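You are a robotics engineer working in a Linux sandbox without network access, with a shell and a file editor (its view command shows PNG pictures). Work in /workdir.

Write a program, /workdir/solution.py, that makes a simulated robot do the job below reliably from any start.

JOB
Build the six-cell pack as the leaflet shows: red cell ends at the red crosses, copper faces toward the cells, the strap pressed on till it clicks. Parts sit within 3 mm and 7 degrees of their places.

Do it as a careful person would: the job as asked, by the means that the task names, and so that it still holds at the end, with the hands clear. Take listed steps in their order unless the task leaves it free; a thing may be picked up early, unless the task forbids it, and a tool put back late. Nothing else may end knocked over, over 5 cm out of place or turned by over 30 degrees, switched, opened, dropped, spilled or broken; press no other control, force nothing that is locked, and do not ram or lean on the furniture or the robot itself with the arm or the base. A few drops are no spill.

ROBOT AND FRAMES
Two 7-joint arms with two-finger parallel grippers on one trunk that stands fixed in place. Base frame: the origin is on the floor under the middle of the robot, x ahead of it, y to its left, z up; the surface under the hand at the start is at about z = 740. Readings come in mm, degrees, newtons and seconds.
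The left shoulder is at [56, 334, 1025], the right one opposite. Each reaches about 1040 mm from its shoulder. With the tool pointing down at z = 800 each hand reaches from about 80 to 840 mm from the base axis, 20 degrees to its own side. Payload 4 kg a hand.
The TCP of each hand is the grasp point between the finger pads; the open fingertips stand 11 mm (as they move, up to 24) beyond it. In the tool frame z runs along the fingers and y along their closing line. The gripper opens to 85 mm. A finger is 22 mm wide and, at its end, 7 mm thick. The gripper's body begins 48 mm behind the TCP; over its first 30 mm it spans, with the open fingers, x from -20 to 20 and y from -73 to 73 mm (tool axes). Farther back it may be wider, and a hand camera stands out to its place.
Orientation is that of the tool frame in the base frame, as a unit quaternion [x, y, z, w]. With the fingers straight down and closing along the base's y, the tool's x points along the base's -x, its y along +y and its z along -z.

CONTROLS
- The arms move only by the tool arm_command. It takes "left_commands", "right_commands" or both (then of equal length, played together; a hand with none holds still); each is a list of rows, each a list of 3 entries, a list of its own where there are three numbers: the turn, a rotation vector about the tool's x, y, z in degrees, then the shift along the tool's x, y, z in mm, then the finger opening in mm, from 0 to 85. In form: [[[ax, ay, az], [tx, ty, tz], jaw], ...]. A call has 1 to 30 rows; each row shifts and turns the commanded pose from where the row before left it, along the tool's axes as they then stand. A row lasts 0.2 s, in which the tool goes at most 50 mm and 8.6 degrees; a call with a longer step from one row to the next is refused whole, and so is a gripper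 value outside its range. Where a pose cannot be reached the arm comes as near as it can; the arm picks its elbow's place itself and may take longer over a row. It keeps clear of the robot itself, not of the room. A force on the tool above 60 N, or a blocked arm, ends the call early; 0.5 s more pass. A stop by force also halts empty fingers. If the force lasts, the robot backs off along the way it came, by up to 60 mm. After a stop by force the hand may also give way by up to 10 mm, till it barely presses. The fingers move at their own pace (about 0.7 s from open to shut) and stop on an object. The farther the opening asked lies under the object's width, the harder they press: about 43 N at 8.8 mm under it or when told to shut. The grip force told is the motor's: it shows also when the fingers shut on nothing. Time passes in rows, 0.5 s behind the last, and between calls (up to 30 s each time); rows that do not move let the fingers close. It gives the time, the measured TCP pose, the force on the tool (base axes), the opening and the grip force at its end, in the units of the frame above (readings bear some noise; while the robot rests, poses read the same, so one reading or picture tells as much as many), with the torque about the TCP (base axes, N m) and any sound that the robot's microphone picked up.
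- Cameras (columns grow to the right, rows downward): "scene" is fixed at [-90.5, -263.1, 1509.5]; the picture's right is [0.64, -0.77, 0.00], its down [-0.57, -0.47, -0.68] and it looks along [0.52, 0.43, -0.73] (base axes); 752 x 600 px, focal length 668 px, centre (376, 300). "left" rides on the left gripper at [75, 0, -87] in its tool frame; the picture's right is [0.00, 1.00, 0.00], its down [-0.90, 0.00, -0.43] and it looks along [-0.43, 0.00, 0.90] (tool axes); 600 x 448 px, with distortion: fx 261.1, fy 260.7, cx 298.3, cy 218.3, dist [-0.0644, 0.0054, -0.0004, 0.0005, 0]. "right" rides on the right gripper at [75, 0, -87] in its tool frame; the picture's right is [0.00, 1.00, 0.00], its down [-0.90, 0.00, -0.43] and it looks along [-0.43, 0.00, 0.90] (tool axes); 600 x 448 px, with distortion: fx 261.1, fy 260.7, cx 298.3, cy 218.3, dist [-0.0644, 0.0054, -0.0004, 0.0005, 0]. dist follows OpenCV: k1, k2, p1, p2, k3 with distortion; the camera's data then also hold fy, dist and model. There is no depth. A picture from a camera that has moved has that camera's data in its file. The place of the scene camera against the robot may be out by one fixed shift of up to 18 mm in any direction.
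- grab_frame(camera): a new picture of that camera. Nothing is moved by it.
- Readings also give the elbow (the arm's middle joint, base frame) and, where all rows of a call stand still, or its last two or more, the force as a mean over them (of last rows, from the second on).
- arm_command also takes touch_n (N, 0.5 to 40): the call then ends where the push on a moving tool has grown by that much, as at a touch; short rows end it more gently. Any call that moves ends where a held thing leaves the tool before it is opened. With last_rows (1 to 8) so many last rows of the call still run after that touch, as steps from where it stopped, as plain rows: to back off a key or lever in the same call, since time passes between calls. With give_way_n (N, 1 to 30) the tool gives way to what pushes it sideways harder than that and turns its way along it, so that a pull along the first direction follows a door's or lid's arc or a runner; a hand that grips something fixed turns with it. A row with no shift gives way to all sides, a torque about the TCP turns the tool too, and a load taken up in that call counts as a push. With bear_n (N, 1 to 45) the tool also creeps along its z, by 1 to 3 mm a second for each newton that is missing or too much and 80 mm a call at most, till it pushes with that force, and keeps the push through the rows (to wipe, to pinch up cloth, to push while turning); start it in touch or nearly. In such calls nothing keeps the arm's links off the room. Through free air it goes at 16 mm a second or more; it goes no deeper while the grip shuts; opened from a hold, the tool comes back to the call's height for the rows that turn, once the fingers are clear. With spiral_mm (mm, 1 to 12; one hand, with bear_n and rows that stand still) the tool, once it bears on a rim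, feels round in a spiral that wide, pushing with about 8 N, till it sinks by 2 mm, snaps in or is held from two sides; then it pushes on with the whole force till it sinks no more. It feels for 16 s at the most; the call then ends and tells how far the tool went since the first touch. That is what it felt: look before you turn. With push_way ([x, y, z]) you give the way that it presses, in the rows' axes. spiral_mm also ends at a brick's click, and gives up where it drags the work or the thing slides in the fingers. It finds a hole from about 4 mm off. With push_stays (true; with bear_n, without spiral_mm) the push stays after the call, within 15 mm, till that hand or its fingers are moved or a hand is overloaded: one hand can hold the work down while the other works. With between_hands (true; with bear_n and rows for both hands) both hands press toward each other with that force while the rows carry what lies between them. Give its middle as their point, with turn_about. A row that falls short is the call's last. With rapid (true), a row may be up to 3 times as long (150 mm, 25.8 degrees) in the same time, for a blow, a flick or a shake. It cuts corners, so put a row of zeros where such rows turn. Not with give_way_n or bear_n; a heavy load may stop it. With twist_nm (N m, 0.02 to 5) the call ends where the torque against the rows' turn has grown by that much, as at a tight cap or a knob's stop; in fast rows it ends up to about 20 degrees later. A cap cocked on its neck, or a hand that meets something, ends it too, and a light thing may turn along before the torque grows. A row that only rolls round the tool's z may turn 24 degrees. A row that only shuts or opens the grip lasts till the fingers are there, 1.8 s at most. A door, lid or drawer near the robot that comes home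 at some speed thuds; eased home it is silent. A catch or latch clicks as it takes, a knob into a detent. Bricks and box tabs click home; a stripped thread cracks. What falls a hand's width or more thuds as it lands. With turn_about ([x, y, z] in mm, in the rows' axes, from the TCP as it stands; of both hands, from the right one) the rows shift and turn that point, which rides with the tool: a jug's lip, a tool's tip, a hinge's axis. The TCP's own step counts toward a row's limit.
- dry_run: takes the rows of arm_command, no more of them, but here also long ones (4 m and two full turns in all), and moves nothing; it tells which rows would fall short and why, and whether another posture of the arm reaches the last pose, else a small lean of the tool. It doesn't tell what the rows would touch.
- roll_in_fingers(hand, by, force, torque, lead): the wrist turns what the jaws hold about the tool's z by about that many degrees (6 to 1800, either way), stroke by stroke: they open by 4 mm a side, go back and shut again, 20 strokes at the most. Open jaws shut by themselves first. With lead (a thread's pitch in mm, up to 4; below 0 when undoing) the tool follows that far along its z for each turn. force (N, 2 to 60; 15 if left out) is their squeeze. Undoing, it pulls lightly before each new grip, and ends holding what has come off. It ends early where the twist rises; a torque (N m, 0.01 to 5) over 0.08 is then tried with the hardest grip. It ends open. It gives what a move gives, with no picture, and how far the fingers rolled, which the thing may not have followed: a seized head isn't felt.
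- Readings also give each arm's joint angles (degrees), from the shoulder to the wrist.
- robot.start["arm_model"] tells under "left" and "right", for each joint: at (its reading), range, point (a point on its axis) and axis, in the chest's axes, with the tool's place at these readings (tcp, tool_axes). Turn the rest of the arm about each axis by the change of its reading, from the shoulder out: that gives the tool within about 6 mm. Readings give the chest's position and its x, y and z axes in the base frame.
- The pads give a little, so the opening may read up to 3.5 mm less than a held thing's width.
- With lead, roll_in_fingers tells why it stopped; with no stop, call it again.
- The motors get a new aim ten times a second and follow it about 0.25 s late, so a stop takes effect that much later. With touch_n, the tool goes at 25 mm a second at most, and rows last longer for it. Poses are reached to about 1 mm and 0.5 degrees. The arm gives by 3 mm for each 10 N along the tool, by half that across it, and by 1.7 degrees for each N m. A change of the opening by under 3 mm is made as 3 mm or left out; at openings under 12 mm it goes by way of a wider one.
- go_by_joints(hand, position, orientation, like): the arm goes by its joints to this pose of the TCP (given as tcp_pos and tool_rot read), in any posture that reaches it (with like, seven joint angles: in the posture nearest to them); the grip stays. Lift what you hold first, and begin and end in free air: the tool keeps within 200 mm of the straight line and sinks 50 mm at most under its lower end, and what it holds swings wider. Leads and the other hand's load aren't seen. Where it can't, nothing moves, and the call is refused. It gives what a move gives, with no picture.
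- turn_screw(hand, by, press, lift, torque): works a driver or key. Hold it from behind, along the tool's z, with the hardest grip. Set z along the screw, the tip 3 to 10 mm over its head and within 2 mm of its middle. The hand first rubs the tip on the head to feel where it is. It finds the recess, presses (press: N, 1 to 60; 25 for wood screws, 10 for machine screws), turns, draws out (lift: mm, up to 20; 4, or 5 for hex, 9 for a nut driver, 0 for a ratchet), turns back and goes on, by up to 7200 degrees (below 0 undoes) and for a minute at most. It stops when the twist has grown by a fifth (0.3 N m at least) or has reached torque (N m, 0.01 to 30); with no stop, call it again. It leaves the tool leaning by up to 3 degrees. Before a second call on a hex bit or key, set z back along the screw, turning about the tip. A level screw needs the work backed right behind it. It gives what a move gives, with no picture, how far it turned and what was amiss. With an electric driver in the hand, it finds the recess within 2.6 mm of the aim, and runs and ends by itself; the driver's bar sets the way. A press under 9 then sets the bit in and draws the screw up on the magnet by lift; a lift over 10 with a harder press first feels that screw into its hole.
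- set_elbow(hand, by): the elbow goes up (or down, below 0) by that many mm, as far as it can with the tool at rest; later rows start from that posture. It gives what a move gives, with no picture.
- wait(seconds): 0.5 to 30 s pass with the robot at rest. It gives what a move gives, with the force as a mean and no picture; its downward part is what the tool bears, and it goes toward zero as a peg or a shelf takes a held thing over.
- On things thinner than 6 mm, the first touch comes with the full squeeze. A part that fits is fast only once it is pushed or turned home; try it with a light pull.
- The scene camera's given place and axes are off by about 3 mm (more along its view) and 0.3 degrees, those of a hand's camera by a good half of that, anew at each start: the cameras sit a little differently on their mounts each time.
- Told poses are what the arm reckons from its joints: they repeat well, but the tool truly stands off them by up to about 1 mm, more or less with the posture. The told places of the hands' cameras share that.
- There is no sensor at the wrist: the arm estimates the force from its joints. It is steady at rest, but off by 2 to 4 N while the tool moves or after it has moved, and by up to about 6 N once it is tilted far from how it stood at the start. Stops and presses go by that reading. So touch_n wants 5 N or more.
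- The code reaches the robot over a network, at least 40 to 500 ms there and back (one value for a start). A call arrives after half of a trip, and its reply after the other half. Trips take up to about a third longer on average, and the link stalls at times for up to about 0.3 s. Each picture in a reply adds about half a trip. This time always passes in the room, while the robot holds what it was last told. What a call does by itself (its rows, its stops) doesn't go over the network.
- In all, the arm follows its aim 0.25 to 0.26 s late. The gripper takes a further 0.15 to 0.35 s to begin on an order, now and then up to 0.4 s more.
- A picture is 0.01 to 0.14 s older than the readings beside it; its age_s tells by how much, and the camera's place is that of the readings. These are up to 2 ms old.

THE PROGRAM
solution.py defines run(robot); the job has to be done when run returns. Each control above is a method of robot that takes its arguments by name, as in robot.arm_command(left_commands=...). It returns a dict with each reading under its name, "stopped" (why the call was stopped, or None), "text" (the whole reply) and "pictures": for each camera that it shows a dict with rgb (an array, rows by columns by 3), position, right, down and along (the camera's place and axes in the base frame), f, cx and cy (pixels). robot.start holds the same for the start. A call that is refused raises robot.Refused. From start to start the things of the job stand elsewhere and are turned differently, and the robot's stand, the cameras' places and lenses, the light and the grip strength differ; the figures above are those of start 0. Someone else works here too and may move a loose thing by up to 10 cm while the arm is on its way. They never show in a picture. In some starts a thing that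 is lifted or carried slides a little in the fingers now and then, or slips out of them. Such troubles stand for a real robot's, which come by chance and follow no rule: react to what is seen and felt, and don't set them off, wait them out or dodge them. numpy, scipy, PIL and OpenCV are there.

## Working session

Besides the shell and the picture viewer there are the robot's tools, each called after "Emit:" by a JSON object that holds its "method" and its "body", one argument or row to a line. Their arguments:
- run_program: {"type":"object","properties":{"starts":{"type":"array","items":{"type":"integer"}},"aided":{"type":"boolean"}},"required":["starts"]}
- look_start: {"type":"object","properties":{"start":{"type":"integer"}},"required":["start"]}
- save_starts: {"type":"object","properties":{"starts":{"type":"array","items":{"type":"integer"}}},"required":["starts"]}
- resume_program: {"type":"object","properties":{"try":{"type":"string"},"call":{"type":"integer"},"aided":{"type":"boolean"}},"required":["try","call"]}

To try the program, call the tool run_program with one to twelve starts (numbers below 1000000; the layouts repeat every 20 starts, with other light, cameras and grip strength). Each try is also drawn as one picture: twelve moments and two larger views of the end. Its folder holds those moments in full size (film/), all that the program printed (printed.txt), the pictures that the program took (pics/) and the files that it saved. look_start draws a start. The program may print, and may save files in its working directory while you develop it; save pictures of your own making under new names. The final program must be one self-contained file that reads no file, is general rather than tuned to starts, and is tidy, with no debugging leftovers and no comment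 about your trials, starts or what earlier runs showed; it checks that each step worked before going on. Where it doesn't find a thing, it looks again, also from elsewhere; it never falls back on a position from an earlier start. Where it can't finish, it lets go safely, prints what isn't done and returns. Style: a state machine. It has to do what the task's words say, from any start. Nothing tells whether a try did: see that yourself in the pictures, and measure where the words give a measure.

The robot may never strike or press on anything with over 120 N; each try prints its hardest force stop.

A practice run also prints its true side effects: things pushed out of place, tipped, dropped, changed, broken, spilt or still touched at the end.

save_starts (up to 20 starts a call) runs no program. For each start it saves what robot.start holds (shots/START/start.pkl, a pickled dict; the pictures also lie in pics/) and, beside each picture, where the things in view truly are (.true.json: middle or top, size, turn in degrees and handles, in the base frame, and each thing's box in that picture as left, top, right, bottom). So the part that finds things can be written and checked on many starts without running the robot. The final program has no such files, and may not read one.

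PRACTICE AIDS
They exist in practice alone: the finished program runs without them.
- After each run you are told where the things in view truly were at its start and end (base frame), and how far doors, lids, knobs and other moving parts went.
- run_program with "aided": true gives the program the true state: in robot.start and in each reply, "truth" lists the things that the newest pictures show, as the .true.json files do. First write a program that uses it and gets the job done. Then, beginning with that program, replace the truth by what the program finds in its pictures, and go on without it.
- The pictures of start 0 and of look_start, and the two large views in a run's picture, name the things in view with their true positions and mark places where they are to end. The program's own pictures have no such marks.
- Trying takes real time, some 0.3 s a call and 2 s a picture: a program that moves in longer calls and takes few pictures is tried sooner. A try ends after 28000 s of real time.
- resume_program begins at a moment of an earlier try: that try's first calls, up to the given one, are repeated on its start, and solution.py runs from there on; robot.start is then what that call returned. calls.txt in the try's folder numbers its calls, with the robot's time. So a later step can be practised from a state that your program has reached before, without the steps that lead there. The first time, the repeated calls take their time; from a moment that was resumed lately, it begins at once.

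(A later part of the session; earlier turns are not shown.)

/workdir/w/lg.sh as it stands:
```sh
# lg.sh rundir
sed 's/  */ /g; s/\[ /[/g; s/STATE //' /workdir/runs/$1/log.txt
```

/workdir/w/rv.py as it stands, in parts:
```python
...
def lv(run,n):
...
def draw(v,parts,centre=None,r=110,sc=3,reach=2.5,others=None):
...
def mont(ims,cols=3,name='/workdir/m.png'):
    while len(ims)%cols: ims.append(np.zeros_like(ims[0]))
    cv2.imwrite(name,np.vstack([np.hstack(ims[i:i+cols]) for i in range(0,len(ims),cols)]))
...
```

```bash
cd /workdir; cat runs/040_start913/printed.txt | head -80; wc -l runs/040_start913/log.txt
```

```text
injected drop: cell
aim: the part left the fingers
1 of 14: cell seated
the cradle is not where it was
aim: the left hand fell short
put_back: no free spot for the held part
aim: the left hand fell short
put_back: no free spot for the held part
grasp: the fingers missed the strap
a strap is not where it was
2 of 14: cell seated
3 of 14: cell seated
4 of 14: cell seated
5 of 14: cell seated
a cell is missing
6 of 14: cell seated
7 of 14: link seated
8 of 14: link seated
injected drop: link
aim: the part left the fingers
9 of 14: link seated
10 of 14: link seated
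a link is missing
a link is missing
a link is not where it was
a link is missing
a link is missing
a link is missing
a link is missing
not done: link, black terminal, red terminal, strap
[1822.6 c320] end pictures 218 troubles 7 steps 176
843 runs/040_start913/log.txt
```

```bash
cd /workdir; bash w/lg.sh 040_start913 | cut -c1-190 | sed -n 45,200p
```

```text
[127.7] truth cradle 512 -10 759 y-90 t0;
[140.6] view 24 right [512. 20. 846.] yaw -270 q 48 47 -116
[140.6] truth cradle 512 -10 759 y-90 t0;
[148.0] view 25 right [512. -40. 846.] yaw -90 q 18 45 41
[148.0] truth cradle 512 -10 759 y-90 t0;
[153.0] view 26 right [462. -10. 870.] yaw -180 q 36 38 -40
[153.0] truth cradle 512 -10 759 y-90 t0;
[153.0] fit cradle 6 0.99 2507 at [512.9 -10.8 759. ] d [0.9 -0.8 -0. ] [0. -0. -0.1]
[153.0] cam [array([-0.93, 0.34, -2.58, -0.04, -0.02, -0. ]), array([-1.16, 2.01, -0.61, -0.12, 0.12, 0.13])]
[153.0] locate
[153.0] find cell [('0.81', [388, -128, 759]), ('0.78', [394, 7, 759]), ('0.78', [390, -86, 760]), ('0.76', [398, 99, 759]), ('0.73', [395, 53, 760]), ('0.71', [392, -39, 760])]
[153.0] find strap [('1.00', [264, 4, 750])]
[153.0] find link [('0.98', [624, 234, 758]), ('0.94', [329, -244, 759]), ('0.92', [466, 133, 758]), ('0.89', [327, 191, 758]), ('0.85', [544, 127, 747])]
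[153.0] find red terminal [('0.98', [537, -297, 759]), ('0.57', [545, 348, 772]), ('0.47', [394, 355, 750]), ('0.42', [576, 348, 776]), ('0.41', [389, 289, 761]), ('0.31', [474, 351, 752])]
[153.0] find black terminal [('0.81', [265, -168, 759]), ('0.54', [321, 372, 761])]
[153.0] loose [('cel', [388, -128, 759]), ('cel', [394, 7, 759]), ('cel', [390, -86, 760]), ('cel', [398, 99, 759]), ('cel', [395, 53, 760]), ('cel', [392, -39, 760]), ('str', [264, 4, 750])
[153.0] choose
[153.0] move cell [397.52 98.95 758.54] tilt 1 right grip 0 cost 1 seat 0
[153.0] examine
[177.9] view 27 right [468. 117. 861.] yaw -91 q 36 52 29
[177.9] truth cradle 512 -10 759 y-90 t0; n cell 397 99 759 y-92 t10;
[180.9] view 28 right [397. 84. 836.] yaw -91 q 36 46 22
[180.9] truth n cell 397 99 759 y-92 t10;
[180.9] settle cell 0.96 sense 1.37 at [397. 98.3 758.5] d [-0.5 -0.7 -0. ] [0.1 1.6 -2. ] tilt 2.5
[180.9] grasp
[187.0] feel off [0.2 -0.6 -0.2] Fz 2 w 58.1
[191.6] drops at {0, 8, 11}
[191.6] aim (drop)
[202.8] DROPPED cell [21. -29. 0.] 7
[203.9] recover
[209.2] search
[221.0] view 29 right [524. -58. 909.] yaw -0 q 19 39 139
[221.0] truth cradle 511 -10 759 y-90 t0;
[224.6] view 30 right [524. 112. 910.] yaw -0 q 37 54 129
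[224.6] truth cradle 511 -10 759 y-90 t0;
[227.6] view 31 right [465. 27. 909.] yaw -0 q 30 40 128
[227.6] truth cradle 511 -10 759 y-90 t0;
[227.6] fit cradle 3 0.82 1177 at [512.7 -11. 758.3] d [-0.2 -0.2 -0.7] [0. 0. 0.3]
[227.6] sits 0 False 0.03 3 fill 9.00 sense 9.00 off [1.1 0. 0.2 0. -0.1 -0. ]
[227.6] settle link 0.91 sense 0.90 at [544.2 126.5 747.9] d [0.4 -0.5 0.5] [1.9 0.8 1.1] tilt 100.8
[227.6] find cell []
[227.6] survey
[233.7] view 32 right [520. -490. 969.] yaw -35 q -25 28 161
[237.0] view 33 right [561. -320. 970.] yaw -15 q -8 30 157
[240.5] view 34 right [560. -150. 970.] yaw -0 q 9 35 152
[243.8] view 35 right [560. 20. 970.] yaw -0 q 28 46 138
[247.3] view 36 right [340. 19. 970.] yaw -0 q 36 25 120
[250.7] view 37 right [340. -150. 970.] yaw -0 q 16 10 143
[254.6] view 38 right [377. -410. 969.] yaw -30 q -13 8 165
[260.0] view 39 left [521. 490. 970.] yaw 35 q -38 31 151
[263.3] view 40 left [560. 320. 970.] yaw 15 q -20 34 147
[266.8] view 41 left [560. 150. 970.] yaw 0 q -1 39 143
[270.1] view 42 left [559. -20. 970.] yaw 0 q 22 49 131
[273.7] view 43 left [340. -19. 969.] yaw 0 q 24 29 110
[277.0] view 44 left [340. 150. 970.] yaw 0 q -5 13 136
[280.9] view 45 left [375. 410. 970.] yaw 30 q -37 9 159
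[280.9] find_cradle
[280.9] find cradle [('0.79', [512, -10, 758])]
[280.9] find cradle [('0.79', [512, -10, 758])]
[280.9] locate
[280.9] find cell [('0.81', [388, -128, 760]), ('0.81', [396, 52, 760]), ('0.77', [394, 7, 759]), ('0.73', [392, -39, 760]), ('0.70', [390, -86, 759])]
[280.9] find cell [('0.37', [513, -414, 749]), ('0.31', [552, 349, 770])]
[280.9] find strap [('1.00', [264, 4, 750])]
[280.9] find link [('0.92', [466, 133, 758]), ('0.92', [329, -244, 759]), ('0.91', [624, 234, 759]), ('0.91', [327, 191, 758]), ('0.86', [544, 127, 747])]
[280.9] find red terminal [('0.97', [537, -297, 759]), ('0.51', [390, 289, 760]), ('0.50', [563, 347, 772]), ('0.49', [532, 348, 775]), ('0.40', [392, 351, 760]), ('0.32', [474, 350, 752])]
[280.9] find black terminal [('0.84', [265, -168, 761]), ('0.49', [318, 363, 776])]
[280.9] loose [('cel', [388, -128, 760]), ('cel', [396, 52, 760]), ('cel', [394, 7, 759]), ('cel', [392, -39, 760]), ('cel', [390, -86, 759]), ('str', [264, 4, 750]), ('lin', [466, 133, 758]
[280.9] choose
[280.9] move cell [393.6 6.79 759.09] tilt 0 left grip 0 cost 0 seat 0
[280.9] examine
[317.5] view 46 left [324. 29. 861.] yaw -92 q 52 26 -133
[317.5] truth cradle 511 -10 759 y-90 t0; n cell 393 7 759 y-92 t10;
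[320.6] view 47 left [393. -8. 836.] yaw -92 q 48 36 -130
[320.6] truth cradle 511 -10 759 y-90 t0; n cell 393 7 759 y-92 t10;
[320.6] settle cell 0.84 sense 1.39 at [393. 6.9 758.2] d [-0.6 0.1 -0.9] [-0.1 -4.2 1.4] tilt 4.0
[320.6] grasp
[326.1] feel off [-0.3 -0.1 0.4] Fz 3 w 58.3
[330.6] aim
[340.3] view 48 left [512. 56. 809.] yaw -270 q 21 46 46
[340.3] truth cradle 511 -10 759 y-90 t0; n cell 512 56 792 y89 t9;
[340.3] held cell True first 0.95 38 best 0.95 of 1 at [511.6 56.6 791.2] dtool [-0. -0. -0.5] [-0. 0.2 0.4]
[340.3] fit cradle 1 0.86 182 at [510.8 -9.9 759.1] d [-1.1 0.3 0.1] [0. -0. -0.]
[341.7] insert
[341.7] stopped: touch [] w 43.2 F [0.4, 0.1, 3.1]
[347.6] feel off [0.4 0. 2.2] Fz 3 w 43.2
[347.6] release
[352.7] verify
[355.1] view 49 left [510. 57. 833.] yaw -270 q 21 44 46
[355.1] truth cradle 511 -10 759 y-90 t0; n cell 511 57 756 y89 t11;
[355.1] fit cradle 1 0.90 229 at [510.8 -10.3 759. ] d [0. -0.4 -0.1] [0. -0. -0.1]
[355.1] sits 0 True 0.56 20 fill 0.96 sense 0.54 off [0.3 0. 0. -0. 0. -0.6]
[355.1] choose
[355.1] move cell [391.52 -39.41 759.86] tilt 0 left grip 0 cost 0 seat 1
[355.1] examine
[363.4] view 50 left [462. -22. 862.] yaw -92 q 57 42 -112
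[363.4] truth cradle 511 -10 759 y-90 t0; n cell 391 -39 759 y-92 t10;
[366.4] view 51 left [392. -54. 837.] yaw -92 q 66 41 -118
[366.4] truth cradle 511 -10 759 y-90 t0; n cell 391 -39 759 y-92 t10;
[366.4] settle cell 0.90 sense 1.39 at [390.6 -38.8 759.4] d [-0.9 0.6 -0.4] [0. 1.1 -0.6] tilt 1.5
[366.4] grasp
[372.5] feel off [-0.5 0.4 0.3] Fz 3 w 58.1
[377.1] aim
[380.1] view 52 left [511. 30. 808.] yaw -90 q 48 48 -105
[380.1] truth cradle 522 9 759 y-90 t0; n cell 511 30 790 y-90 t10;
[380.1] held cell True first 0.80 32 best 0.80 of 1 at [510.9 29.3 789.8] dtool [-0.1 0. -0.1] [0. 0.2 -0.4]
[380.1] fit cradle 1 0.04 14 at [514. -5.2 758.9] d [3.3 5.2 -0.1] [-0. -0. 7.7]
[380.1] fit cradle 1 0.02 6 at [508.5 -2.8 759. ] d [-2.3 -1.5 -0. ] [-0. 0. 0.7]
[380.1] fit cradle 1 0.02 5 at [508. -21.1 759. ] d [-2.8 -1.8 -0. ] [0. 0. 0.]
[380.1] fit cradle 1 0.10 43 at [508.3 8.9 759. ] d [-2.4 1.3 -0. ] [0. 0. 0.9]
[380.1] fit cradle 1 0.03 5 at [509. -28.3 759. ] d [-1.8 -0. 0. ] [-0. 0. 0.9]
[380.1] fit cradle 1 0.04 8 at [510.7 14.4 759. ] d [0. -2.2 0. ] [0. 0. 8.1]
[380.1] fit cradle 1 0.06 11 at [511. -42.2 759. ] d [0.1 -4.9 -0. ] [-0. -0. 1.7]
[380.1] follow_cradle
[393.5] view 53 left [501. -95. 950.] yaw 0 q 30 50 122
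[393.5] truth cradle 522 9 759 y-90 t0; n cell 502 -95 932 y0 t11;
[396.9] view 54 left [501. 75. 950.] yaw -0 q 8 37 131
[396.9] truth cradle 522 9 759 y-90 t0; n cell 502 75 932 y0 t10;
[399.9] view 55 left [441. -10. 950.] yaw -0 q 20 37 120
[399.9] truth cradle 522 9 759 y-90 t0; n cell 442 -10 933 y0 t10;
[399.9] find cradle [('0.74', [523, 9, 758])]
[399.9] find cradle [('0.74', [523, 9, 758])]
[399.9] aim
[411.2] TROUBLE aim the left hand fell short
[411.2] recover
[412.8] put_back
[414.2] TROUBLE put_back no free spot for the held part
[414.2] recover
[416.0] stopped: touch [] w 42.9 F [1.1, 0.1, 3.4]
[419.6] feel off [-0.2 0.4 80. ] Fz 3 w 42.9
[426.4] search
[436.8] view 56 left [512. -35. 909.] yaw 0 q 23 48 124
[436.8] truth cradle 520 11 759 y-90 t0;
[440.4] view 57 left [513. 134. 910.] yaw -0 q 1 38 136
[440.4] truth cradle 520 11 759 y-90 t0;
[443.4] view 58 left [453. 50. 910.] yaw -0 q 12 37 124
[443.4] truth cradle 520 11 759 y-90 t0;
[443.4] fit cradle 3 0.76 889 at [520.5 11.1 758.6] d [-2.6 2.3 -0.4] [-0. 0. 0.1]
[443.4] sits 1 False 0.04 5 fill 9.00 sense 9.00 off [0.4 1.3 0.4 0. -0. 0.1]
[443.4] find cell [('0.73', [520, 25, 757]), ('0.42', [521, 40, 766])]
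[443.4] choose
[443.4] move cell [519.58 24.58 756.77] tilt 1 left grip 0 cost 20 seat 1
[443.4] examine
[461.1] view 59 left [450. 44. 858.] yaw -90 q 57 38 -104
[461.1] truth cradle 520 11 759 y-90 t0; n cell 520 24 756 y90 t101;
[464.1] view 60 left [520. 110. 839.] yaw -90 q 44 43 -94
[464.1] truth cradle 520 11 759 y-90 t0; n cell 520 24 756 y90 t101;
[467.1] view 61 left [520. 9. 834.] yaw -90 q 51 49 -105
[467.1] truth cradle 520 11 759 y-90 t0; n cell 520 24 756 y90 t101;
[467.1] settle cell 0.64 sense 1.02 at [519.2 24.6 757. ] d [-0.3 0. 0.2] [-0. -0.1 -0.1] tilt 1.1
[467.1] grasp
[473.2] feel off [-0.3 0.2 -0. ] Fz 3 w 49.1
[477.7] aim
[480.0] TROUBLE aim the left hand fell short
[480.0] recover
[481.6] put_back
[483.1] TROUBLE put_back no free spot for the held part
```

```bash
cd /workdir; cat src/g_arm.py; bash w/lg.sh 040_start913 | cut -c1-190 | sed -n 200,260p
```

```text
# ---------------------------------------------------------------- arms

class Trouble(Exception):
    """A step did not work; the state machine looks again and goes on from what it sees."""


@dataclass
class Posture:
    elbow: np.ndarray
    roll: float             # of the wrist
    strain: float


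def nearing(value, easy, limit):
    """0 on the easy side, growing to 1 at the limit."""
    return max(0.0, (value - easy) / (limit - easy))


class Arm:
    """One arm: where it can go with its elbow up, and straight moves of its tool."""

    ROW_MM, ROW_DEGREES, ROWS_PER_CALL = 40.0, 7.5, 30
    ROLL_LIMIT, TOUCH = 170.0, 7.0

    def __init__(self, robot, readings, name):
        self.robot, self.readings, self.name = robot, readings, name
        model = robot.start["arm_model"][name]
        joints = np.array(model["point"], float)
        self.shoulder = robot.start["chest position"] + joints[1] @ np.array(robot.start["chest axes"])
        self.upper = np.linalg.norm(joints[3] - joints[1])
        self.fore = np.linalg.norm(joints[5] - joints[3])
        self.hand = np.linalg.norm(model["tcp"] - joints[5])
        self.mirror = np.sign(model["axis"][0][2])
        self.side = np.sign(self.shoulder[1])
        self.jaw, self.held_width = OPEN, None
        self.camera = Camera()
        self.aim, self.heard = self.pose, ""

    def reading(self, name):
        return self.readings[f"{self.name}_{name}"]

    @property
    def pose(self):
        pose = shift(*self.reading("tcp_pos"))
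        pose[:3, :3] = Rotation.from_quat(self.reading("tool_rot")).as_matrix()
        return pose

    @property
    def width(self):
        return self.reading("gripper_width")

    def posture(self, pose):
        """The arm's posture for a tool pose, or None where that is not well in reach."""
        axis = pose[:3, 2]
        wrist = pose[:3, 3] - self.hand * axis
        span = wrist - self.shoulder
        reach, level = np.linalg.norm(span), math.hypot(span[0], span[1])
        nearness = [nearing(reach, 600.0, self.upper + self.fore - 14.0), nearing(reach, 320.0, 262.0),
                    nearing(level, 220.0, 190.0), nearing(span[0], 100.0, 60.0),
                    nearing(-self.side * heading(span), 56.0, 70.0)]
        if max(nearness) >= 1.0:
            return None
        rise = math.atan2(span[2], level) + math.acos(
            (self.upper ** 2 + reach ** 2 - self.fore ** 2) / (2 * self.upper * reach))
        outward = np.array([span[0] / level, span[1] / level, 0.0])
        elbow = self.shoulder + self.upper * (math.cos(rise) * outward + [0, 0, math.sin(rise)])
        forearm = unit(wrist - elbow)
        hinge = unit(np.cross(forearm, axis))
        bend, swivel = angle_between(forearm, axis), angle_between(hinge, [-outward[1], outward[0], 0.0])
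        nearness += [nearing(bend, 36.0, 22.0), nearing(bend, 98.0, 110.0), nearing(swivel, 95.0, 115.0)]
        if max(nearness) >= 1.0:
            return None
        return Posture(elbow, math.degrees(math.atan2(-hinge @ pose[:3, 0], -hinge @ pose[:3, 1])), sum(nearness))

    def strain(self, pose):
        """A cost for coming near the ends of the arm's range."""
        posture = self.posture(pose)
        if posture is None or abs(posture.roll) >= self.ROLL_LIMIT:
            return math.inf
        return 12.0 * (posture.strain + nearing(abs(posture.roll), 150.0, self.ROLL_LIMIT))

    def reaches(self, pose):
        return self.strain(pose) < math.inf

    def hub(self, pose):
        """A pose in the same direction, with the fingers down, at a height and distance that come easy."""
        outward = pose[:2, 3] - self.shoulder[:2]
        place = self.shoulder[:2] + unit(outward) * np.clip(np.linalg.norm(outward), 350.0, 470.0)
        return fingers_down(*place, max(pose[2, 3], 930.0), heading(pose[:3, 1]) - 90.0)

    def routes(self, goal):
        """Ways to the goal that the arm can follow, the lowest first: up, across and down, as legs of poses."""
        start = self.aim
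        for by_hub, floor in itertools.product((False, True), TABLE_Z + np.array([0, 70, 95, 125, 165, 210, 260])):
            first, last = (at_height(pose, max(pose[2, 3], floor)) for pose in (start, goal))
            stops = [start, first] + ([self.hub(first), self.hub(last)] if by_hub else []) + [last, goal]
            for turns in (0, 1, -1):
                legs = [self.line(a, b, turns * (index == len(stops) // 2 - 1))
                        for index, (a, b) in enumerate(zip(stops, stops[1:]))]
                if self.can_follow(sum(legs, [])):
                    yield legs
                    break

    def line(self, start, goal, turns=0, step=ROW_MM):
        """Poses on the straight way to goal, with so many more whole turns about the vertical."""
        change = goal[:3, :3] @ start[:3, :3].T
        yaw = math.degrees(math.atan2(change[1, 0] - change[0, 1], change[0, 0] + change[1, 1])) + 360 * turns
        lean = rotation_vector(inverse(start) @ turn(z=-yaw) @ goal)
        way = goal[:3, 3] - start[:3, 3]
        count = max(1, math.ceil(np.linalg.norm(way) / step),
                    math.ceil((abs(yaw) + np.linalg.norm(lean)) / self.ROW_DEGREES))
        poses = []
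        for share in np.arange(1, count + 1) / count:
            pose = turn(z=share * yaw) @ start @ turn(*(share * lean))
            pose[:3, 3] = start[:3, 3] + share * way
            poses.append(pose)
        return poses

    def can_follow(self, poses):
        """Whether the arm, once in its range, stays there along these poses, and its wrist ends unwound."""
        postures = list(itertools.dropwhile(lambda posture: posture is None, map(self.posture, [self.aim] + poses)))
        if not postures or any(posture is None for posture in postures):
            return False
        rolls = np.abs(np.unwrap([-self.mirror * self.reading("joint angles")[6]]
                                 + [posture.roll for posture in postures], period=360.0)[1:])
        return rolls[-1] < self.ROLL_LIMIT + 4.0 and rolls.max() < max(self.ROLL_LIMIT + 4.0, rolls[0] + 6.0)

    def rows(self, poses):
        steps = [inverse(a) @ b for a, b in zip([self.aim] + poses, poses)]
        return {f"{self.name}_commands": [
            [rotation_vector(step).round(4).tolist(), step[:3, 3].round(4).tolist(), self.jaw] for step in steps]}

    def is_free(self, poses):
        """Whether a dry run finds these poses in reach, and clear of the robot itself."""
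        stride = math.ceil(len(poses) / self.ROWS_PER_CALL)
        return "every row is in reach" in self.robot.dry_run(**self.rows(poses[::-stride][::-1]))["text"]

    def note(self, reply):
        """Takes in a reply's readings; gives the reason of a stop, if any.

        Rows start from the commanded pose, around which the measured one scatters: small
        differences correct the aim only in part.
        """
        self.readings.update(reply)
        self.heard += "".join(line for line in reply["text"].splitlines() if line.startswith("heard"))
        errors = np.r_[self.pose[:3, 3] - self.aim[:3, 3], rotation_vector(self.pose @ inverse(self.aim))]
        errors *= np.where(np.abs(errors) > (1.0 if reply["stopped"] else 2.5), 1.0, 0.2)
        self.aim = shift(*(self.aim[:3, 3] + errors[:3])) @ turn(*rotation_vector(turn(*errors[3:]) @ self.aim))
        if self.held_width and self.width < self.held_width - 4.0:
            raise Trouble("the part left the fingers")
        return reply["stopped"]

    def wait(self, seconds=0.5):
        self.note(self.robot.wait(seconds=seconds))

    def follow(self, poses, rest=0, **options):
        """Runs through the poses, then stands for some rows; gives the reason of a stop, if any."""
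        poses = poses + (poses[-1:] or [self.aim]) * rest
        for first in range(0, len(poses), self.ROWS_PER_CALL):
            batch = poses[first:first + self.ROWS_PER_CALL]
            reply = self.robot.arm_command(**self.rows(batch), **options)
            self.aim = batch[-1]
            if self.note(reply):
                return reply["stopped"]
        return None

    def move(self, goal, step=ROW_MM, rest=1, **options):
        return self.follow(self.line(self.aim, goal, step=step), rest, **options)

    def rise(self, height, step=10.0):
        return self.move(shift(z=height) @ self.aim, step)

    def feel_to(self, goal, step=2.0):
        """Moves slowly until a touch; gives how far above the goal the tool ended."""
        if self.move(goal, step, rest=0, touch_n=self.TOUCH):
            self.wait()
        return self.pose[2, 3] - goal[2, 3]

    def set_jaw(self, width):
        self.jaw, self.held_width = float(width), None
        self.follow([], rest=1)

    def raise_elbow(self):
        posture = self.posture(self.pose)
        if posture is not None and np.linalg.norm(posture.elbow - self.reading("elbow")) > 130.0:
            lack = posture.elbow[2] - self.reading("elbow")[2]
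            try:
                self.note(self.robot.set_elbow(hand=self.name, by=float(max(lack, 20.0))))
            except self.robot.Refused:
                pass

    @property
    def wound(self):
        """Whether the shoulder has tipped over backward, where its first joint soon comes to its end."""
        swing, lift = self.reading("joint angles")[:2]
        return abs(swing) > 125.0 or lift < -15.0

    def unwind(self, pose):
        """Takes the same tool pose with the elbow up and the shoulder forward."""
        swing, roll = heading(pose[:3, 3] - self.shoulder), self.posture(pose).roll
        like = [float(self.mirror * swing), 20.0, 0.0, 85.0, 0.0, 75.0, float(-self.mirror * roll)]
        try:
            self.note(self.robot.go_by_joints(hand=self.name, position=pose[:3, 3].tolist(), like=like,
                                              orientation=Rotation.from_matrix(pose[:3, :3]).as_quat().tolist()))
        except self.robot.Refused as refusal:
            print(f"the {self.name} arm stays wound up: {refusal}")

    def look(self):
        """A picture from the hand's camera, with the arm at rest."""
        self.wait()
        picture = self.robot.grab_frame(camera=self.name)["pictures"][self.name]
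        return View(self.camera, picture, self.pose, self.width)


[483.1] TROUBLE put_back no free spot for the held part
[483.1] recover
[484.9] stopped: touch [] w 42.9 F [0.4, 0.6, 2.1]
[488.5] feel off [0.5 0.2 78.2] Fz 2 w 42.9
[495.0] search
[505.3] view 62 left [511. -34. 911.] yaw 0 q 23 47 125
[505.3] truth cradle 519 11 759 y-90 t0;
[508.7] view 63 left [511. 136. 911.] yaw 0 q 1 37 137
[508.7] truth
[511.6] view 64 left [451. 51. 910.] yaw -0 q 12 36 124
[511.6] truth cradle 519 11 759 y-90 t0;
[511.6] fit cradle 3 0.81 850 at [519.9 11. 758.6] d [-0.5 -0.1 0. ] [-0. 0. 0.1]
[511.6] sits 1 False 0.16 20 fill 9.00 sense 9.00 off [0.4 0.3 0.3 0. -0.1 -0.2]
[511.6] settle cell 0.10 sense -0.20 at [513.1 36.9 761.4] d [-7.7 -2.7 -4.1] [6.9 -92.4 -151.7] tilt 28.4
[511.6] find cell [('0.87', [542, 54, 762]), ('0.58', [505, 25, 759])]
[511.6] choose
[511.6] move cell [389.76 -85.73 758.76] tilt 0 right grip 0 cost 22 STOP [475. -285. 751.5] up 1.0
[511.6] examine
[533.1] view 65 right [460. -67. 862.] yaw -92 q 37 34 60
[533.1] truth cradle 519 11 759 y-90 t0; n cell 389 -85 759 y-92 t10;
[536.2] view 66 right [389. -100. 836.] yaw -92 q 39 29 58
[536.2] truth n cell 389 -85 759 y-92 t10;
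[536.2] settle cell 0.95 sense 1.36 at [389.2 -86. 758.1] d [-0.6 -0.3 -0.7] [0.1 1.9 -1.3] tilt 2.0
[536.2] grasp
[541.9] feel off [-0.3 0.2 -0.1] Fz 2 w 58.3
[546.4] set_down
[551.9] view 67 right [475. -285. 804.] yaw -180 q 26 36 20
[551.9] truth n cell 475 -284 787 y-180 t11;
[551.9] held cell True first 1.00 40 best 1.00 of 1 at [474.5 -285.2 786.7] dtool [-0.1 0. -0.4] [0. -0.3 -0.1]
[553.6] stopped: touch [] w 43.2 F [2.1, -0.2, 2.3]
[557.6] feel off [0.2 -0.4 5.2] Fz 2 w 43.2
[562.9] choose
[562.9] move strap [263.67 4.09 750.02] tilt 0 left grip 2 cost 29 STOP [283. -72. 740.] up 1.0
[562.9] examine
[578.5] view 68 left [331. -23. 858.] yaw 83 q 36 34 29
[578.5] truth cradle 519 11 759 y-90 t0; strap 263 5 749 y-97 t0;
[581.5] view 69 left [266. 19. 833.] yaw 83 q 39 30 22
[581.5] truth strap 263 5 749 y-97 t0;
[581.5] settle strap 0.99 sense -0.00 at [263.3 4.5 750.8] d [-0.4 0.4 0.8] [0. -0. 0.] tilt 0.0
[581.5] grasp
[587.3] feel off [0.1 0.2 0.4] Fz 2 w 23.2
[591.3] set_down
[597.7] view 70 left [283. -72. 808.] yaw 0 q 50 39 105
[597.7] truth strap 283 -72 784 y-180 t0;
[597.7] held strap True first 0.99 143 best 0.99 of 1 at [282.6 -71.5 785.1] dtool [0.1 0.3 -0. ] [-0. 0.2 0. ]
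[599.4] stopped: touch [] w 8.1 F [-0.6, 1.8, 2.1]
[602.5] feel off [0.8 -0. 15.5] Fz 1 w 8.1
[607.6] choose
[607.6] move strap [283. -72. 749.5] tilt 0 left grip 2 cost 23 STOP [286. 57. 740.] up 1.0
[607.6] examine
[616.1] view 71 left [263. -141. 856.] yaw 0 q 55 40 101
[616.1] truth strap 284 -72 755 y180 t4;
[619.1] view 72 left [298. -72. 831.] yaw 0 q 47 38 107
[619.1] truth strap 284 -72 755 y180 t4;
[619.1] settle strap 0.82 sense 0.00 at [284.2 -71. 751.3] d [1.2 1. 1.8] [0. -0.1 0.1] tilt 0.1
[619.1] grasp
[624.8] feel off [-0.3 0.1 0.2] Fz 2 w 22.7
[628.7] TROUBLE grasp the fingers missed the strap
[628.7] recover
[633.8] search
[636.7] view 73 left [274. -155. 910.] yaw 0 q 55 38 104
```

```bash
cd /workdir/w; cat > t40.py <<'E'
from rv import *
import sys
ims=[]
for a in sys.argv[1:]:
    run,ns=a.split(':')
    for n in ns.split(','):
        v=lv(run,int(n)); c=v.pack.centre
        ims.append(draw(v,[],c,125,2))
mont(ims,3)
E
python t40.py 040_start913:29,30,31,48,49,52
```

```text
(no output)
```

View /workdir/m.png

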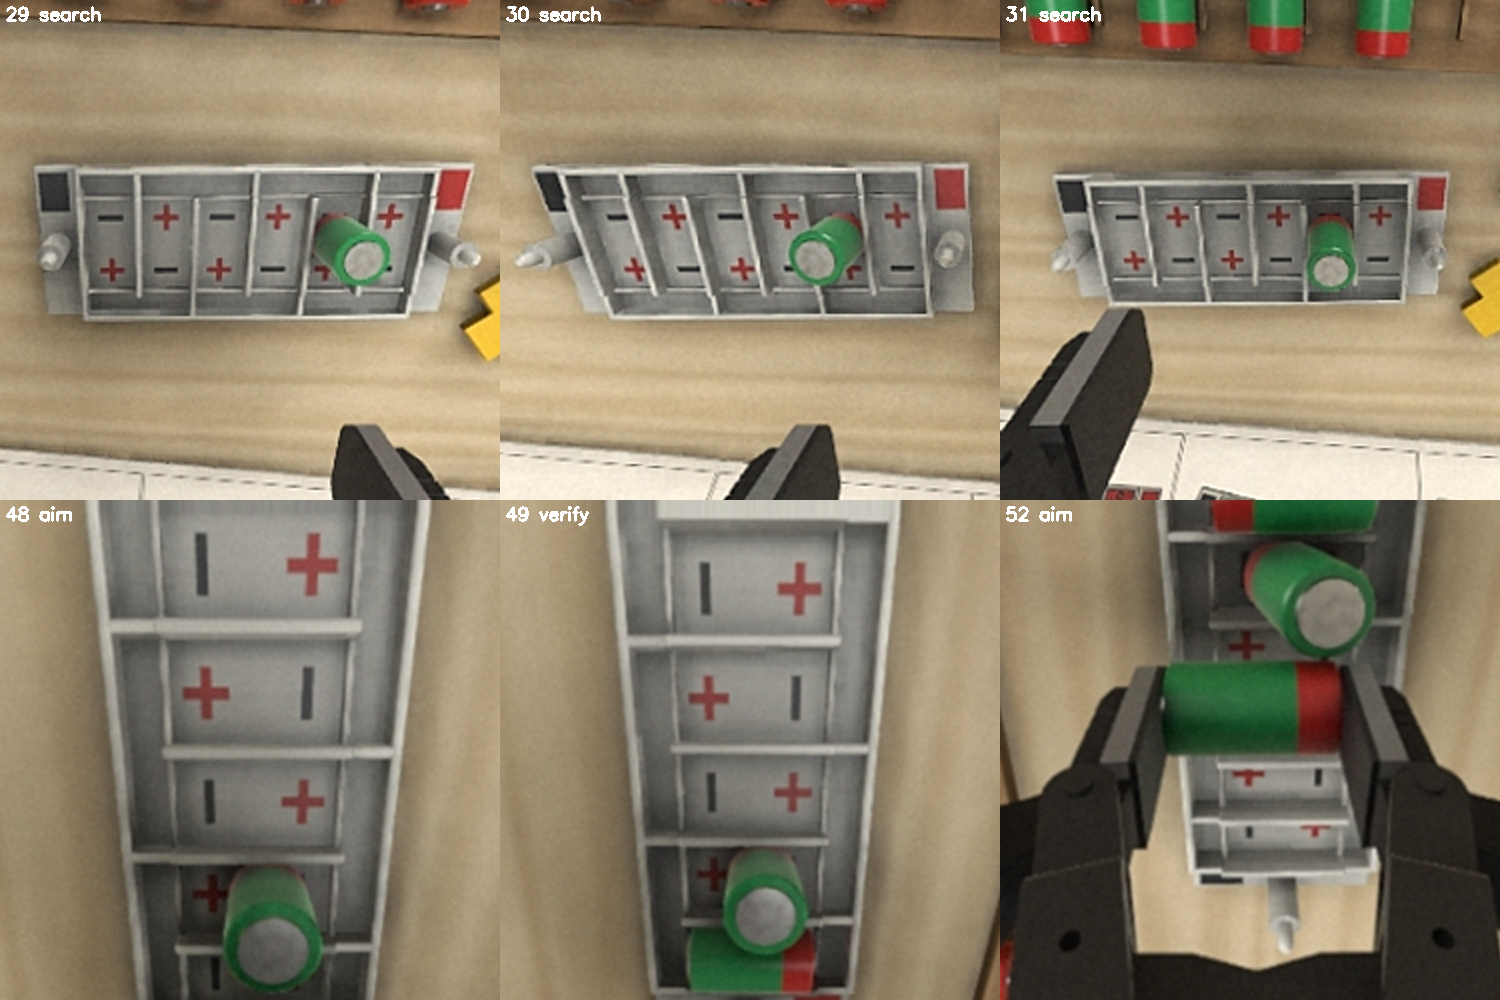

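```bash
cd /workdir/w; bash lg.sh 040_start913 | grep -n -A45 "DROPPED link" | cut -c1-200; bash lg.sh 040_start904 | grep -A22 "DROPPED cell" | cut -c1-160 | head -30; sed -n 1,140p ../src/b_shapes.py
```

```text
573:[1253.9] DROPPED link [-11. -17. 0.] -15
574-[1255.0] recover
575-[1258.5] search
576-[1261.3] view 132 right [528. -147. 910.] yaw 0 q 2 37 142
577-[1261.3] truth cradle 523 9 759 y-90 t0;
578-[1264.9] view 133 right [528. 23. 910.] yaw 0 q 23 47 129
579-[1264.9] truth cradle 523 9 759 y-90 t0;
580-[1267.9] view 134 right [469. -63. 910.] yaw -0 q 13 36 129
581-[1267.9] truth cradle 523 9 759 y-90 t0;
582-[1267.9] fit cradle 3 0.86 711 at [523.6 8.4 758.7] d [0.9 -0.6 -0.3] [-0. -0. -0.2]
583-[1267.9] sits 8 False 0.00 0 fill 9.00 sense 9.00 off [0. 0. 0. 0. 0. -0.]
584-[1267.9] find link [('0.38', [546, -163, 775])]
585-[1267.9] survey
586-[1274.3] view 135 right [520. -510. 951.] yaw -35 q -35 32 156
587-[1277.6] view 136 right [560. -339. 950.] yaw -15 q -17 33 153
588-[1280.9] view 137 right [559. -170. 950.] yaw 0 q -0 37 148
589-[1284.2] view 138 right [560. 0. 950.] yaw 0 q 21 47 134
590-[1287.8] view 139 right [340. 0. 950.] yaw 0 q 26 26 115
591-[1291.1] view 140 right [340. -170. 950.] yaw 0 q -0 12 141
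592-[1294.8] view 141 right [374. -430. 950.] yaw -30 q -31 10 164
593-[1300.1] view 142 left [520. 510. 949.] yaw 35 q -30 31 160
594-[1303.5] view 143 left [560. 340. 950.] yaw 15 q -14 32 156
595-[1306.8] view 144 left [560. 170. 950.] yaw -0 q 4 36 151
596-[1310.1] view 145 left [560. 0. 950.] yaw -0 q 23 46 137
597-[1313.6] view 146 left [340. 0. 949.] yaw -0 q 30 25 118
598-[1317.0] view 147 left [339. 170. 950.] yaw 0 q 6 10 143
599-[1320.7] view 148 left [375. 430. 951.] yaw 30 q -24 10 166
600-[1320.7] find_cradle
601-[1320.7] find cradle [('0.86', [523, 9, 760])]
602-[1320.7] find cradle [('0.86', [523, 9, 760])]
603-[1320.7] locate
604-[1320.7] find strap [('0.81', [275, 51, 756])]
605-[1320.7] find link [('0.95', [329, -244, 759]), ('0.95', [309, -18, 745]), ('0.43', [549, -164, 766])]
606-[1320.7] find link [('0.44', [548, -164, 767])]
607-[1320.7] find red terminal [('0.94', [280, -72, 759]), ('0.54', [528, 346, 776]), ('0.50', [561, 348, 774]), ('0.50', [390, 290, 759]), ('0.39', [393, 355, 752]), ('0.30', [474, 347, 756])]
608-[1320.7] find black terminal [('0.88', [265, -169, 759]), ('0.56', [209, -455, 780]), ('0.35', [319, 361, 772])]
609-[1320.7] loose [('str', [275, 51, 756]), ('lin', [329, -244, 759]), ('lin', [309, -18, 745]), ('red', [280, -72, 759]), ('bla', [265, -169, 759])] pack [522.89 8.62 740. -0.03 -0.01 0.14]
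610-[1320.7] choose
611-[1320.7] move link [329.11 -243.92 758.55] tilt 0 left grip 0 cost 31 seat 8
612-[1320.7] examine
613-[1353.0] view 149 left [383. -195. 874.] yaw -213 q 75 53 -8
614-[1353.0] truth l link 329 -243 758 y-122 t0;
615-[1356.0] view 150 left [315. -235. 850.] yaw -213 q 81 55 -15
616-[1356.0] truth l link 329 -243 758 y-122 t0;
617-[1356.0] settle link 0.99 sense 0.90 at [328.7 -243.2 757.5] d [-0.4 0.7 -1.1] [0.6 -0. 0.3] tilt 0.5
618-[1356.0] grasp
[226.2] DROPPED cell [25. -33. 0.] 18
[227.4] recover
[233.0] search
[242.9] view 29 right [527. -10. 910.] yaw 0 q 15 47 126
[242.9] truth cradle 511 40 759 y-90 t0;
[246.9] view 30 right [527. 159. 909.] yaw 0 q 38 63 124
[246.9] truth cradle 511 40 759 y-90 t0;
[250.5] view 31 right [467. 74. 910.] yaw 0 q 26 48 116
[250.5] truth cradle 511 40 759 y-90 t0;
[250.5] fit cradle 3 0.85 1208 at [512.7 39.3 758.6] d [0.1 -0.6 -0.4] [-0. 0. 0.1]
[250.5] sits 0 False 0.03 3 fill 9.00 sense 9.00 off [0.7 0. 0.1 -0. -0.1 0. ]
[250.5] settle link 0.97 sense 0.81 at [488.8 167.3 758. ] d [0.3 0.2 -0.3] [0.1 0.2 -0. ] tilt 0.2
[250.5] find cell []
[250.5] survey
[257.6] view 32 right [520. -490. 970.] yaw -35 q -40 32 149
[261.4] view 33 right [560. -319. 970.] yaw -15 q -22 35 146
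[265.2] view 34 right [560. -150. 970.] yaw 0 q -2 40 141
[269.0] view 35 right [559. 20. 970.] yaw 0 q 21 50 130
[272.9] view 36 right [341. 20. 970.] yaw -0 q 22 30 109
[276.6] view 37 right [340. -150. 970.] yaw -0 q -8 14 134
[280.8] view 38 right [375. -409. 970.] yaw -30 q -41 10 158
[288.8] view 39 left [520. 490. 969.] yaw 35 q -28 29 158
[292.5] view 40 left [560. 320. 969.] yaw 15 q -12 31 154
# ---------------------------------------------------------------- shapes

class Solid:
    """A convex body, given by its corners."""

    def __init__(self, corners):
        self.corners = np.array(corners, float)
        planes = np.unique(np.round(ConvexHull(self.corners).equations, 4) + 0.0, axis=0)
        self.normals, self.offsets = planes[:, :3], planes[:, 3]

    def distance(self, points):
        """Negative inside; outside, never more than the true distance."""
        return (points @ self.normals.T + self.offsets).max(axis=1)

    def hides(self, points, eye):
        near = points @ self.normals.T + self.offsets
        slope = (self.normals @ eye + self.offsets) - near
        share = -near / np.where(np.abs(slope) < 1e-9, 1e-9, slope)
        enters = np.where(slope < 0, share, 0.0).max(axis=1)
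        leaves = np.where(slope < 0, 1.0, share).min(axis=1)
        return np.maximum(enters, 0.0) < np.minimum(leaves, 1.0)

    def grid(self, spacing, inset):
        low, high = self.corners.min(axis=0) + inset, self.corners.max(axis=0) - inset
        axes = [np.linspace(a, b, 1 + math.ceil((b - a) / spacing)) for a, b in zip(low, high)]
        return np.stack(np.meshgrid(*axes), axis=-1).reshape(-1, 3)

    def skin(self, spacing):
        """Points all over the surface."""
        points = self.grid(spacing, 0.0)
        depth = self.distance(points)
        return points[(depth < 0.4) & (depth > -0.6 * spacing)]

    def core(self, spacing):
        """Points all through the inside."""
        points = self.grid(spacing, 1.2)
        return points[self.distance(points) < -1.0]


def block(xs, ys, zs):
    return Solid(list(itertools.product(xs, ys, zs)))


def sides(polygon):
    return zip(polygon, np.roll(polygon, -1, axis=0))


def circle(radius, count):
    angles = (np.arange(count) + 0.5) * 2 * math.pi / count
    return radius * np.c_[np.cos(angles), np.sin(angles)]


def rectangle(x0, x1, y0, y1):
    return np.array([[x0, y0], [x1, y0], [x1, y1], [x0, y1]], float)


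class Shape:
    """Solids, those of them that make the outline (hull), and samples of the edges that can show.

    An outline edge shows where it lies on the silhouette; a mark's edge lies in a surface and
    has a fixed outward direction. Each sample names the colour on its inner side.
    """

    def __init__(self, name, colour, spacing, rounding):
        self.name, self.colour, self.spacing, self.rounding = name, colour, spacing, rounding
        self.solids, self.hull, self.samples = [], [], []

    def edge(self, a, b, colour, radius=0.0, outward=(0, 0, 0), normal=(0, 0, 0)):
        length = np.linalg.norm(b - a)
        count = max(1, round((length - 2.0) / self.spacing))
        for along in length / 2 + (np.arange(count) - (count - 1) / 2) * self.spacing:
            self.samples.append((a + unit(b - a) * along, unit(b - a), radius, outward, normal, colour))

    def prism(self, polygon, z0, z1, outline=True):
        self.solids.append(Solid([(*corner, z) for corner in polygon for z in (z0, z1)]))
        if outline:
            self.hull.append(self.solids[-1])
            r = self.rounding
            inner = polygon - r * np.sign(polygon - polygon.mean(axis=0))
            for a, b in sides(inner):
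                for start, end in (((*a, z0 + r), (*b, z0 + r)), ((*a, z1 - r), (*b, z1 - r)),
                                   ((*a, z0 + r), (*a, z1 - r))):
                    self.edge(np.array(start), np.array(end), self.colour, r)

    def rod(self, frame, radius, z0, z1, outline=False):
        """A cylinder about the frame's z axis."""
        self.solids.append(Solid(carry(frame, [(*p, z) for p in circle(radius, 16) for z in (z0, z1)])))
        if outline:
            self.hull.append(self.solids[-1])
            r = self.rounding
            self.edge(*carry(frame, [(0, 0, z0), (0, 0, z1)]), self.colour, radius)
            for z in (z0 + r, z1 - r):
                for a, b in sides(carry(frame, [(*p, z) for p in circle(radius - 0.8 * r, 20)])):
                    self.edge(a, b, self.colour, r)

    def mark(self, polygon, z, colour, hole=False):
        """A patch on a surface that faces up; its corners run counter-clockwise."""
        for a, b in sides(np.c_[polygon, np.full(len(polygon), z)]):
            outward = np.cross(unit(b - a), (0, 0, -1 if hole else 1))
            self.edge(a, b, colour, 0.0, outward, (0, 0, 1))

    def patches(self, colour, spots, normals):
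        """Places whose colour tells the shape from itself turned half round its z axis."""
        self.spot_colour, self.spots = colour, np.array(spots, float)
        self.spot_normals = unit(np.broadcast_to(normals, self.spots.shape))

    def finish(self):
        self.points, self.tangents, self.radii, self.outward, self.normals, self.colours = (
            np.array(column) for column in zip(*self.samples))
        self.corners = np.vstack([solid.corners for solid in self.solids])
        self.box = block(*zip(self.corners.min(axis=0), self.corners.max(axis=0)))
        self.centre = self.box.corners.mean(axis=0)
        self.radius = np.linalg.norm(self.corners - self.centre, axis=1).max()
        self.core = np.vstack([solid.core(4.0) for solid in self.hull])
        return self

    def hides(self, pose, points, eye):
        back = inverse(pose)
        points, eye = carry(back, points), carry(back, eye)
        hidden = self.box.hides(points, eye)
        if hidden.any():
            hidden[hidden] = np.any([solid.hides(points[hidden], eye) for solid in self.solids], axis=0)
        return hidden


# Links and terminals: x along the part, y toward the copper, z up from the foot.
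HALF_THICK, COPPER_TOP, BODY_HEIGHT, TAB_TOP, RING_TOP = 4.5, 17.0, 23.7, 36.0, 38.0
CELL_RADIUS, CELL_HALF = 11.5, 21.5
STRAP_THICK, RIB_HALF, RIB_TOP = 6.0, 26.0, 19.0
# Cradle: y along the row of bays, the red square at -x, +y; z up from the table.
PITCH, FLOOR, RIM, WALL_TOP, SLOT_X, POST_Y, POST_SHOULDER = 26.8, 5.0, 14.6, 16.6, 28.75, 92.0, 28.0
BAY_Y = [(2.5 - bay) * PITCH for bay in range(6)]
CROSS_SIDE = [-1, 1, -1, 1, -1, 1]


def contact_shape(name, copper, half, tab, pads, ring):
    shape = Shape(name, name, 2.0, 1.0)
    shape.prism(rectangle(-half, half, -HALF_THICK, HALF_THICK), 0.0, BODY_HEIGHT)
    shape.prism(rectangle(-tab, tab, -HALF_THICK, HALF_THICK), BODY_HEIGHT - 2.0, TAB_TOP)
    for x in pads:
```

```bash
cd /workdir/w; cat > t41.py <<'E'
from rv import *
import sys
ims=[]
for a in sys.argv[1:]:
    run,ns,c=a.split(':'); c=np.array(eval(c),float)
    for n in ns.split(','):
        v=lv(run,int(n))
        ims.append(draw(v,[],c,50,5))
mont(ims,3)
E
python t41.py 040_start913:132,133,134:547,-163,760 040_start904:29,30,31:569,79,761; sed -n 140,276p ../src/b_shapes.py
```

```text
    for x in pads:
        shape.prism(rectangle(x - 5, x + 5, HALF_THICK - 1, HALF_THICK + 2), 7.0, COPPER_TOP, outline=False)
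    if ring:
        shape.rod(np.eye(4), 3.8, TAB_TOP, RING_TOP)
    shape.patches(copper, [(x, HALF_THICK + 1, z) for x in np.linspace(9 - half, half - 9, 7) for z in (10, 12, 14)],
                  (0, 1, 0))
    return shape.finish()


def cell_shape():
    """The cell lies along x, its red end toward +x."""
    shape = Shape("cell", "cell", 2.0, 1.0)
    shape.rod(turn(y=90), CELL_RADIUS, -20.3, 20.7, outline=True)
    shape.rod(turn(y=90), 4.0, -CELL_HALF, CELL_HALF)
    around = np.c_[np.zeros(16), circle(1.0, 16)]
    shape.patches("red", CELL_RADIUS * around + (15, 0, 0), around)
    return shape.finish()


def strap_shape():
    shape = Shape("strap", "blue", 2.5, 0.5)
    end = [(102, -7), (102, 7), (98, 11), (-98, 11)]
    shape.prism(np.array(end + [(-x, -y) for x, y in end], float), 0.0, STRAP_THICK)
    shape.prism(rectangle(-RIB_HALF, RIB_HALF, -4, 4), STRAP_THICK - 2.0, RIB_TOP)
    shape.patches("blue", [(0, 0, RIB_TOP)], (0, 0, 1))
    return shape.finish()


def cradle_shape(filled=()):
    """The cradle, with the parts of the filled seats as bodies that hide its edges."""
    shape = Shape("cradle", "grey", 2.5, 0.5)
    end = 3 * PITCH + 1.8
    shape.prism(rectangle(-36.8, 36.8, -102, 102), 0.0, FLOOR)
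    for side in (-1, 1):
        shape.prism(rectangle(*sorted((side * 34.4, side * 36.8)), -end, end), FLOOR - 2, RIM)
        shape.prism(rectangle(*sorted((side * 22.5, side * 23.7)), -end, end), FLOOR, FLOOR + 3, outline=False)
        shape.rod(shift(y=side * POST_Y), 6.0, FLOOR, POST_SHOULDER)
        shape.rod(shift(y=side * POST_Y), 3.0, POST_SHOULDER, 38.0)
        shape.mark(rectangle(-34.3, -16.3, side * 93.2 - 7, side * 93.2 + 7), FLOOR, "red" if side > 0 else "dark")
    for wall in range(7):
        y = (3 - wall) * PITCH
        shape.prism(rectangle(-24, 24, y - 1.3, y + 1.3), FLOOR, WALL_TOP, outline=False)
        for side in (-1, 1):
            if wall in (0, 6) or (wall % 2 == 0) == (side > 0):
                shape.prism(rectangle(*sorted((side * 24, side * 35)), y - 1.3, y + 1.3), FLOOR, RIM,
                            outline=False)
    arm = [(6, -1.2), (6, 1.2), (1.2, 1.2)]
    cross = np.vstack([carry(turn(z=90 * k), np.c_[arm, np.zeros(3)])[:, :2] for k in range(4)])
    for y, side in zip(BAY_Y, CROSS_SIDE):
        shape.mark(cross + (13 * side, y), FLOOR, "cross")
        shape.mark(rectangle(-1.2, 1.2, -6, 6) + (-13 * side, y), FLOOR, "minus")
    for seat in filled:
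        shape.solids += [Solid(carry(seat.pose, solid.corners)) for solid in seat.shape.solids]
    shape.patches("red", [(x, y, FLOOR) for x in (-30, -25, -20) for y in (90, 93, 96)], (0, 0, 1))
    return shape.finish()


CELL, STRAP, CRADLE = cell_shape(), strap_shape(), cradle_shape()
LINK = contact_shape("link", "coppery", 25.0, 10.0, (-PITCH / 2, PITCH / 2), ring=False)
RED_TERMINAL = contact_shape("red terminal", "copper", 11.5, 7.0, (0.0,), ring=True)
BLACK_TERMINAL = contact_shape("black terminal", "coppery", 11.5, 7.0, (0.0,), ring=True)
TERMINALS = (RED_TERMINAL, BLACK_TERMINAL)
CONTACTS = (LINK,) + TERMINALS


@dataclass(eq=False)
class Part:
    shape: Shape
    pose: np.ndarray

    @property
    def centre(self):
        return carry(self.pose, self.shape.centre)

    @property
    def lying(self):
        return self.shape in CONTACTS and self.pose[2, 2] < 0.7


def slot(shape, side, y):
    return Part(shape, shift(side * SLOT_X, y, FLOOR) @ turn(z=90 * side))


# The parts' places in the cradle's frame, in the leaflet's order.
SEATS = ([Part(CELL, shift(0, y, FLOOR + CELL_RADIUS) @ turn(z=90 - 90 * side)) for y, side in zip(BAY_Y, CROSS_SIDE)]
         + [slot(LINK, 1, k * PITCH) for k in (0, 2, -2)] + [slot(LINK, -1, k * PITCH) for k in (1, -1)]
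         + [slot(BLACK_TERMINAL, -1, BAY_Y[-1]), slot(RED_TERMINAL, -1, BAY_Y[0]),
            Part(STRAP, shift(z=POST_SHOULDER) @ turn(z=90))])


# ---------------------------------------------------------------- the hand

OPEN, PAD_HALF = 85.0, 11.0
WIDE = 15.0     # by how much the jaws open beyond a part's width, where there is room


def fingertip(width):
    """How far the fingertips stand beyond the TCP at this opening."""
    return 11.0 + 0.93 * (math.sqrt(57.15 ** 2 - (width / 2 - 4.9) ** 2) - 43.0)


def finger_solids(width):
    """Both fingers with their linkages, the two pads first, and the palm; in tool axes."""
    gap, tip = width / 2, fingertip(width)
    knuckle = (57.0 + 0.12 * width, -62.0 - 0.26 * width)

    def bar(a, b, radius):
        return [np.add(end, offset) for end in (a, b) for offset in circle(radius, 4) * 1.3]

    pieces = [(PAD_HALF, [(gap, tip), (gap + 7, tip), (gap + 9, tip - 37), (gap, tip - 37)]),
              (14.0, [(gap, tip - 36), (gap + 9, tip - 34), (gap + 31, tip - 41), (gap + 31, tip - 53),
                      (gap, tip - 53)]),
              (19.5, bar((13, -77), (gap + 8, tip - 45), 7.0)),
              (14.0, bar((gap + 25, tip - 48), knuckle, 7.5) + [(30, -90), (gap + 8, tip - 50)])]
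    solids = [Solid([(x, side * y, z) for y, z in outline for x in (-half, half)])
              for half, outline in pieces for side in (-1, 1)]
    return solids + [block((-20, 20), (-32, 32), (-92, -46))]


WRIST_SOLIDS = [block((-39, 39), (-39, 39), (-260, -92)), block((-56, -30), (-16, 16), (-119, -81)),
                block((38, 99), (-17, 17), (-125, -81)), block((30, 82), (-48, 48), (-168, -137)),
                block((-62, 62), (-62, 62), (-370, -255))]


@lru_cache(maxsize=None)
def pad_points(width):
    return np.vstack([solid.skin(3.5) for solid in finger_solids(width)[:2]])


@lru_cache(maxsize=None)
def hand_points(width):
    """Points on the whole hand at this opening, in tool axes."""
    spacings = [(solid, 7.0) for solid in finger_solids(width)[2:]] + [(solid, 14.0) for solid in WRIST_SOLIDS]
    skins = [np.vstack([solid.skin(spacing), solid.corners]) for solid, spacing in spacings]
    return np.vstack([pad_points(width)] + skins)
```

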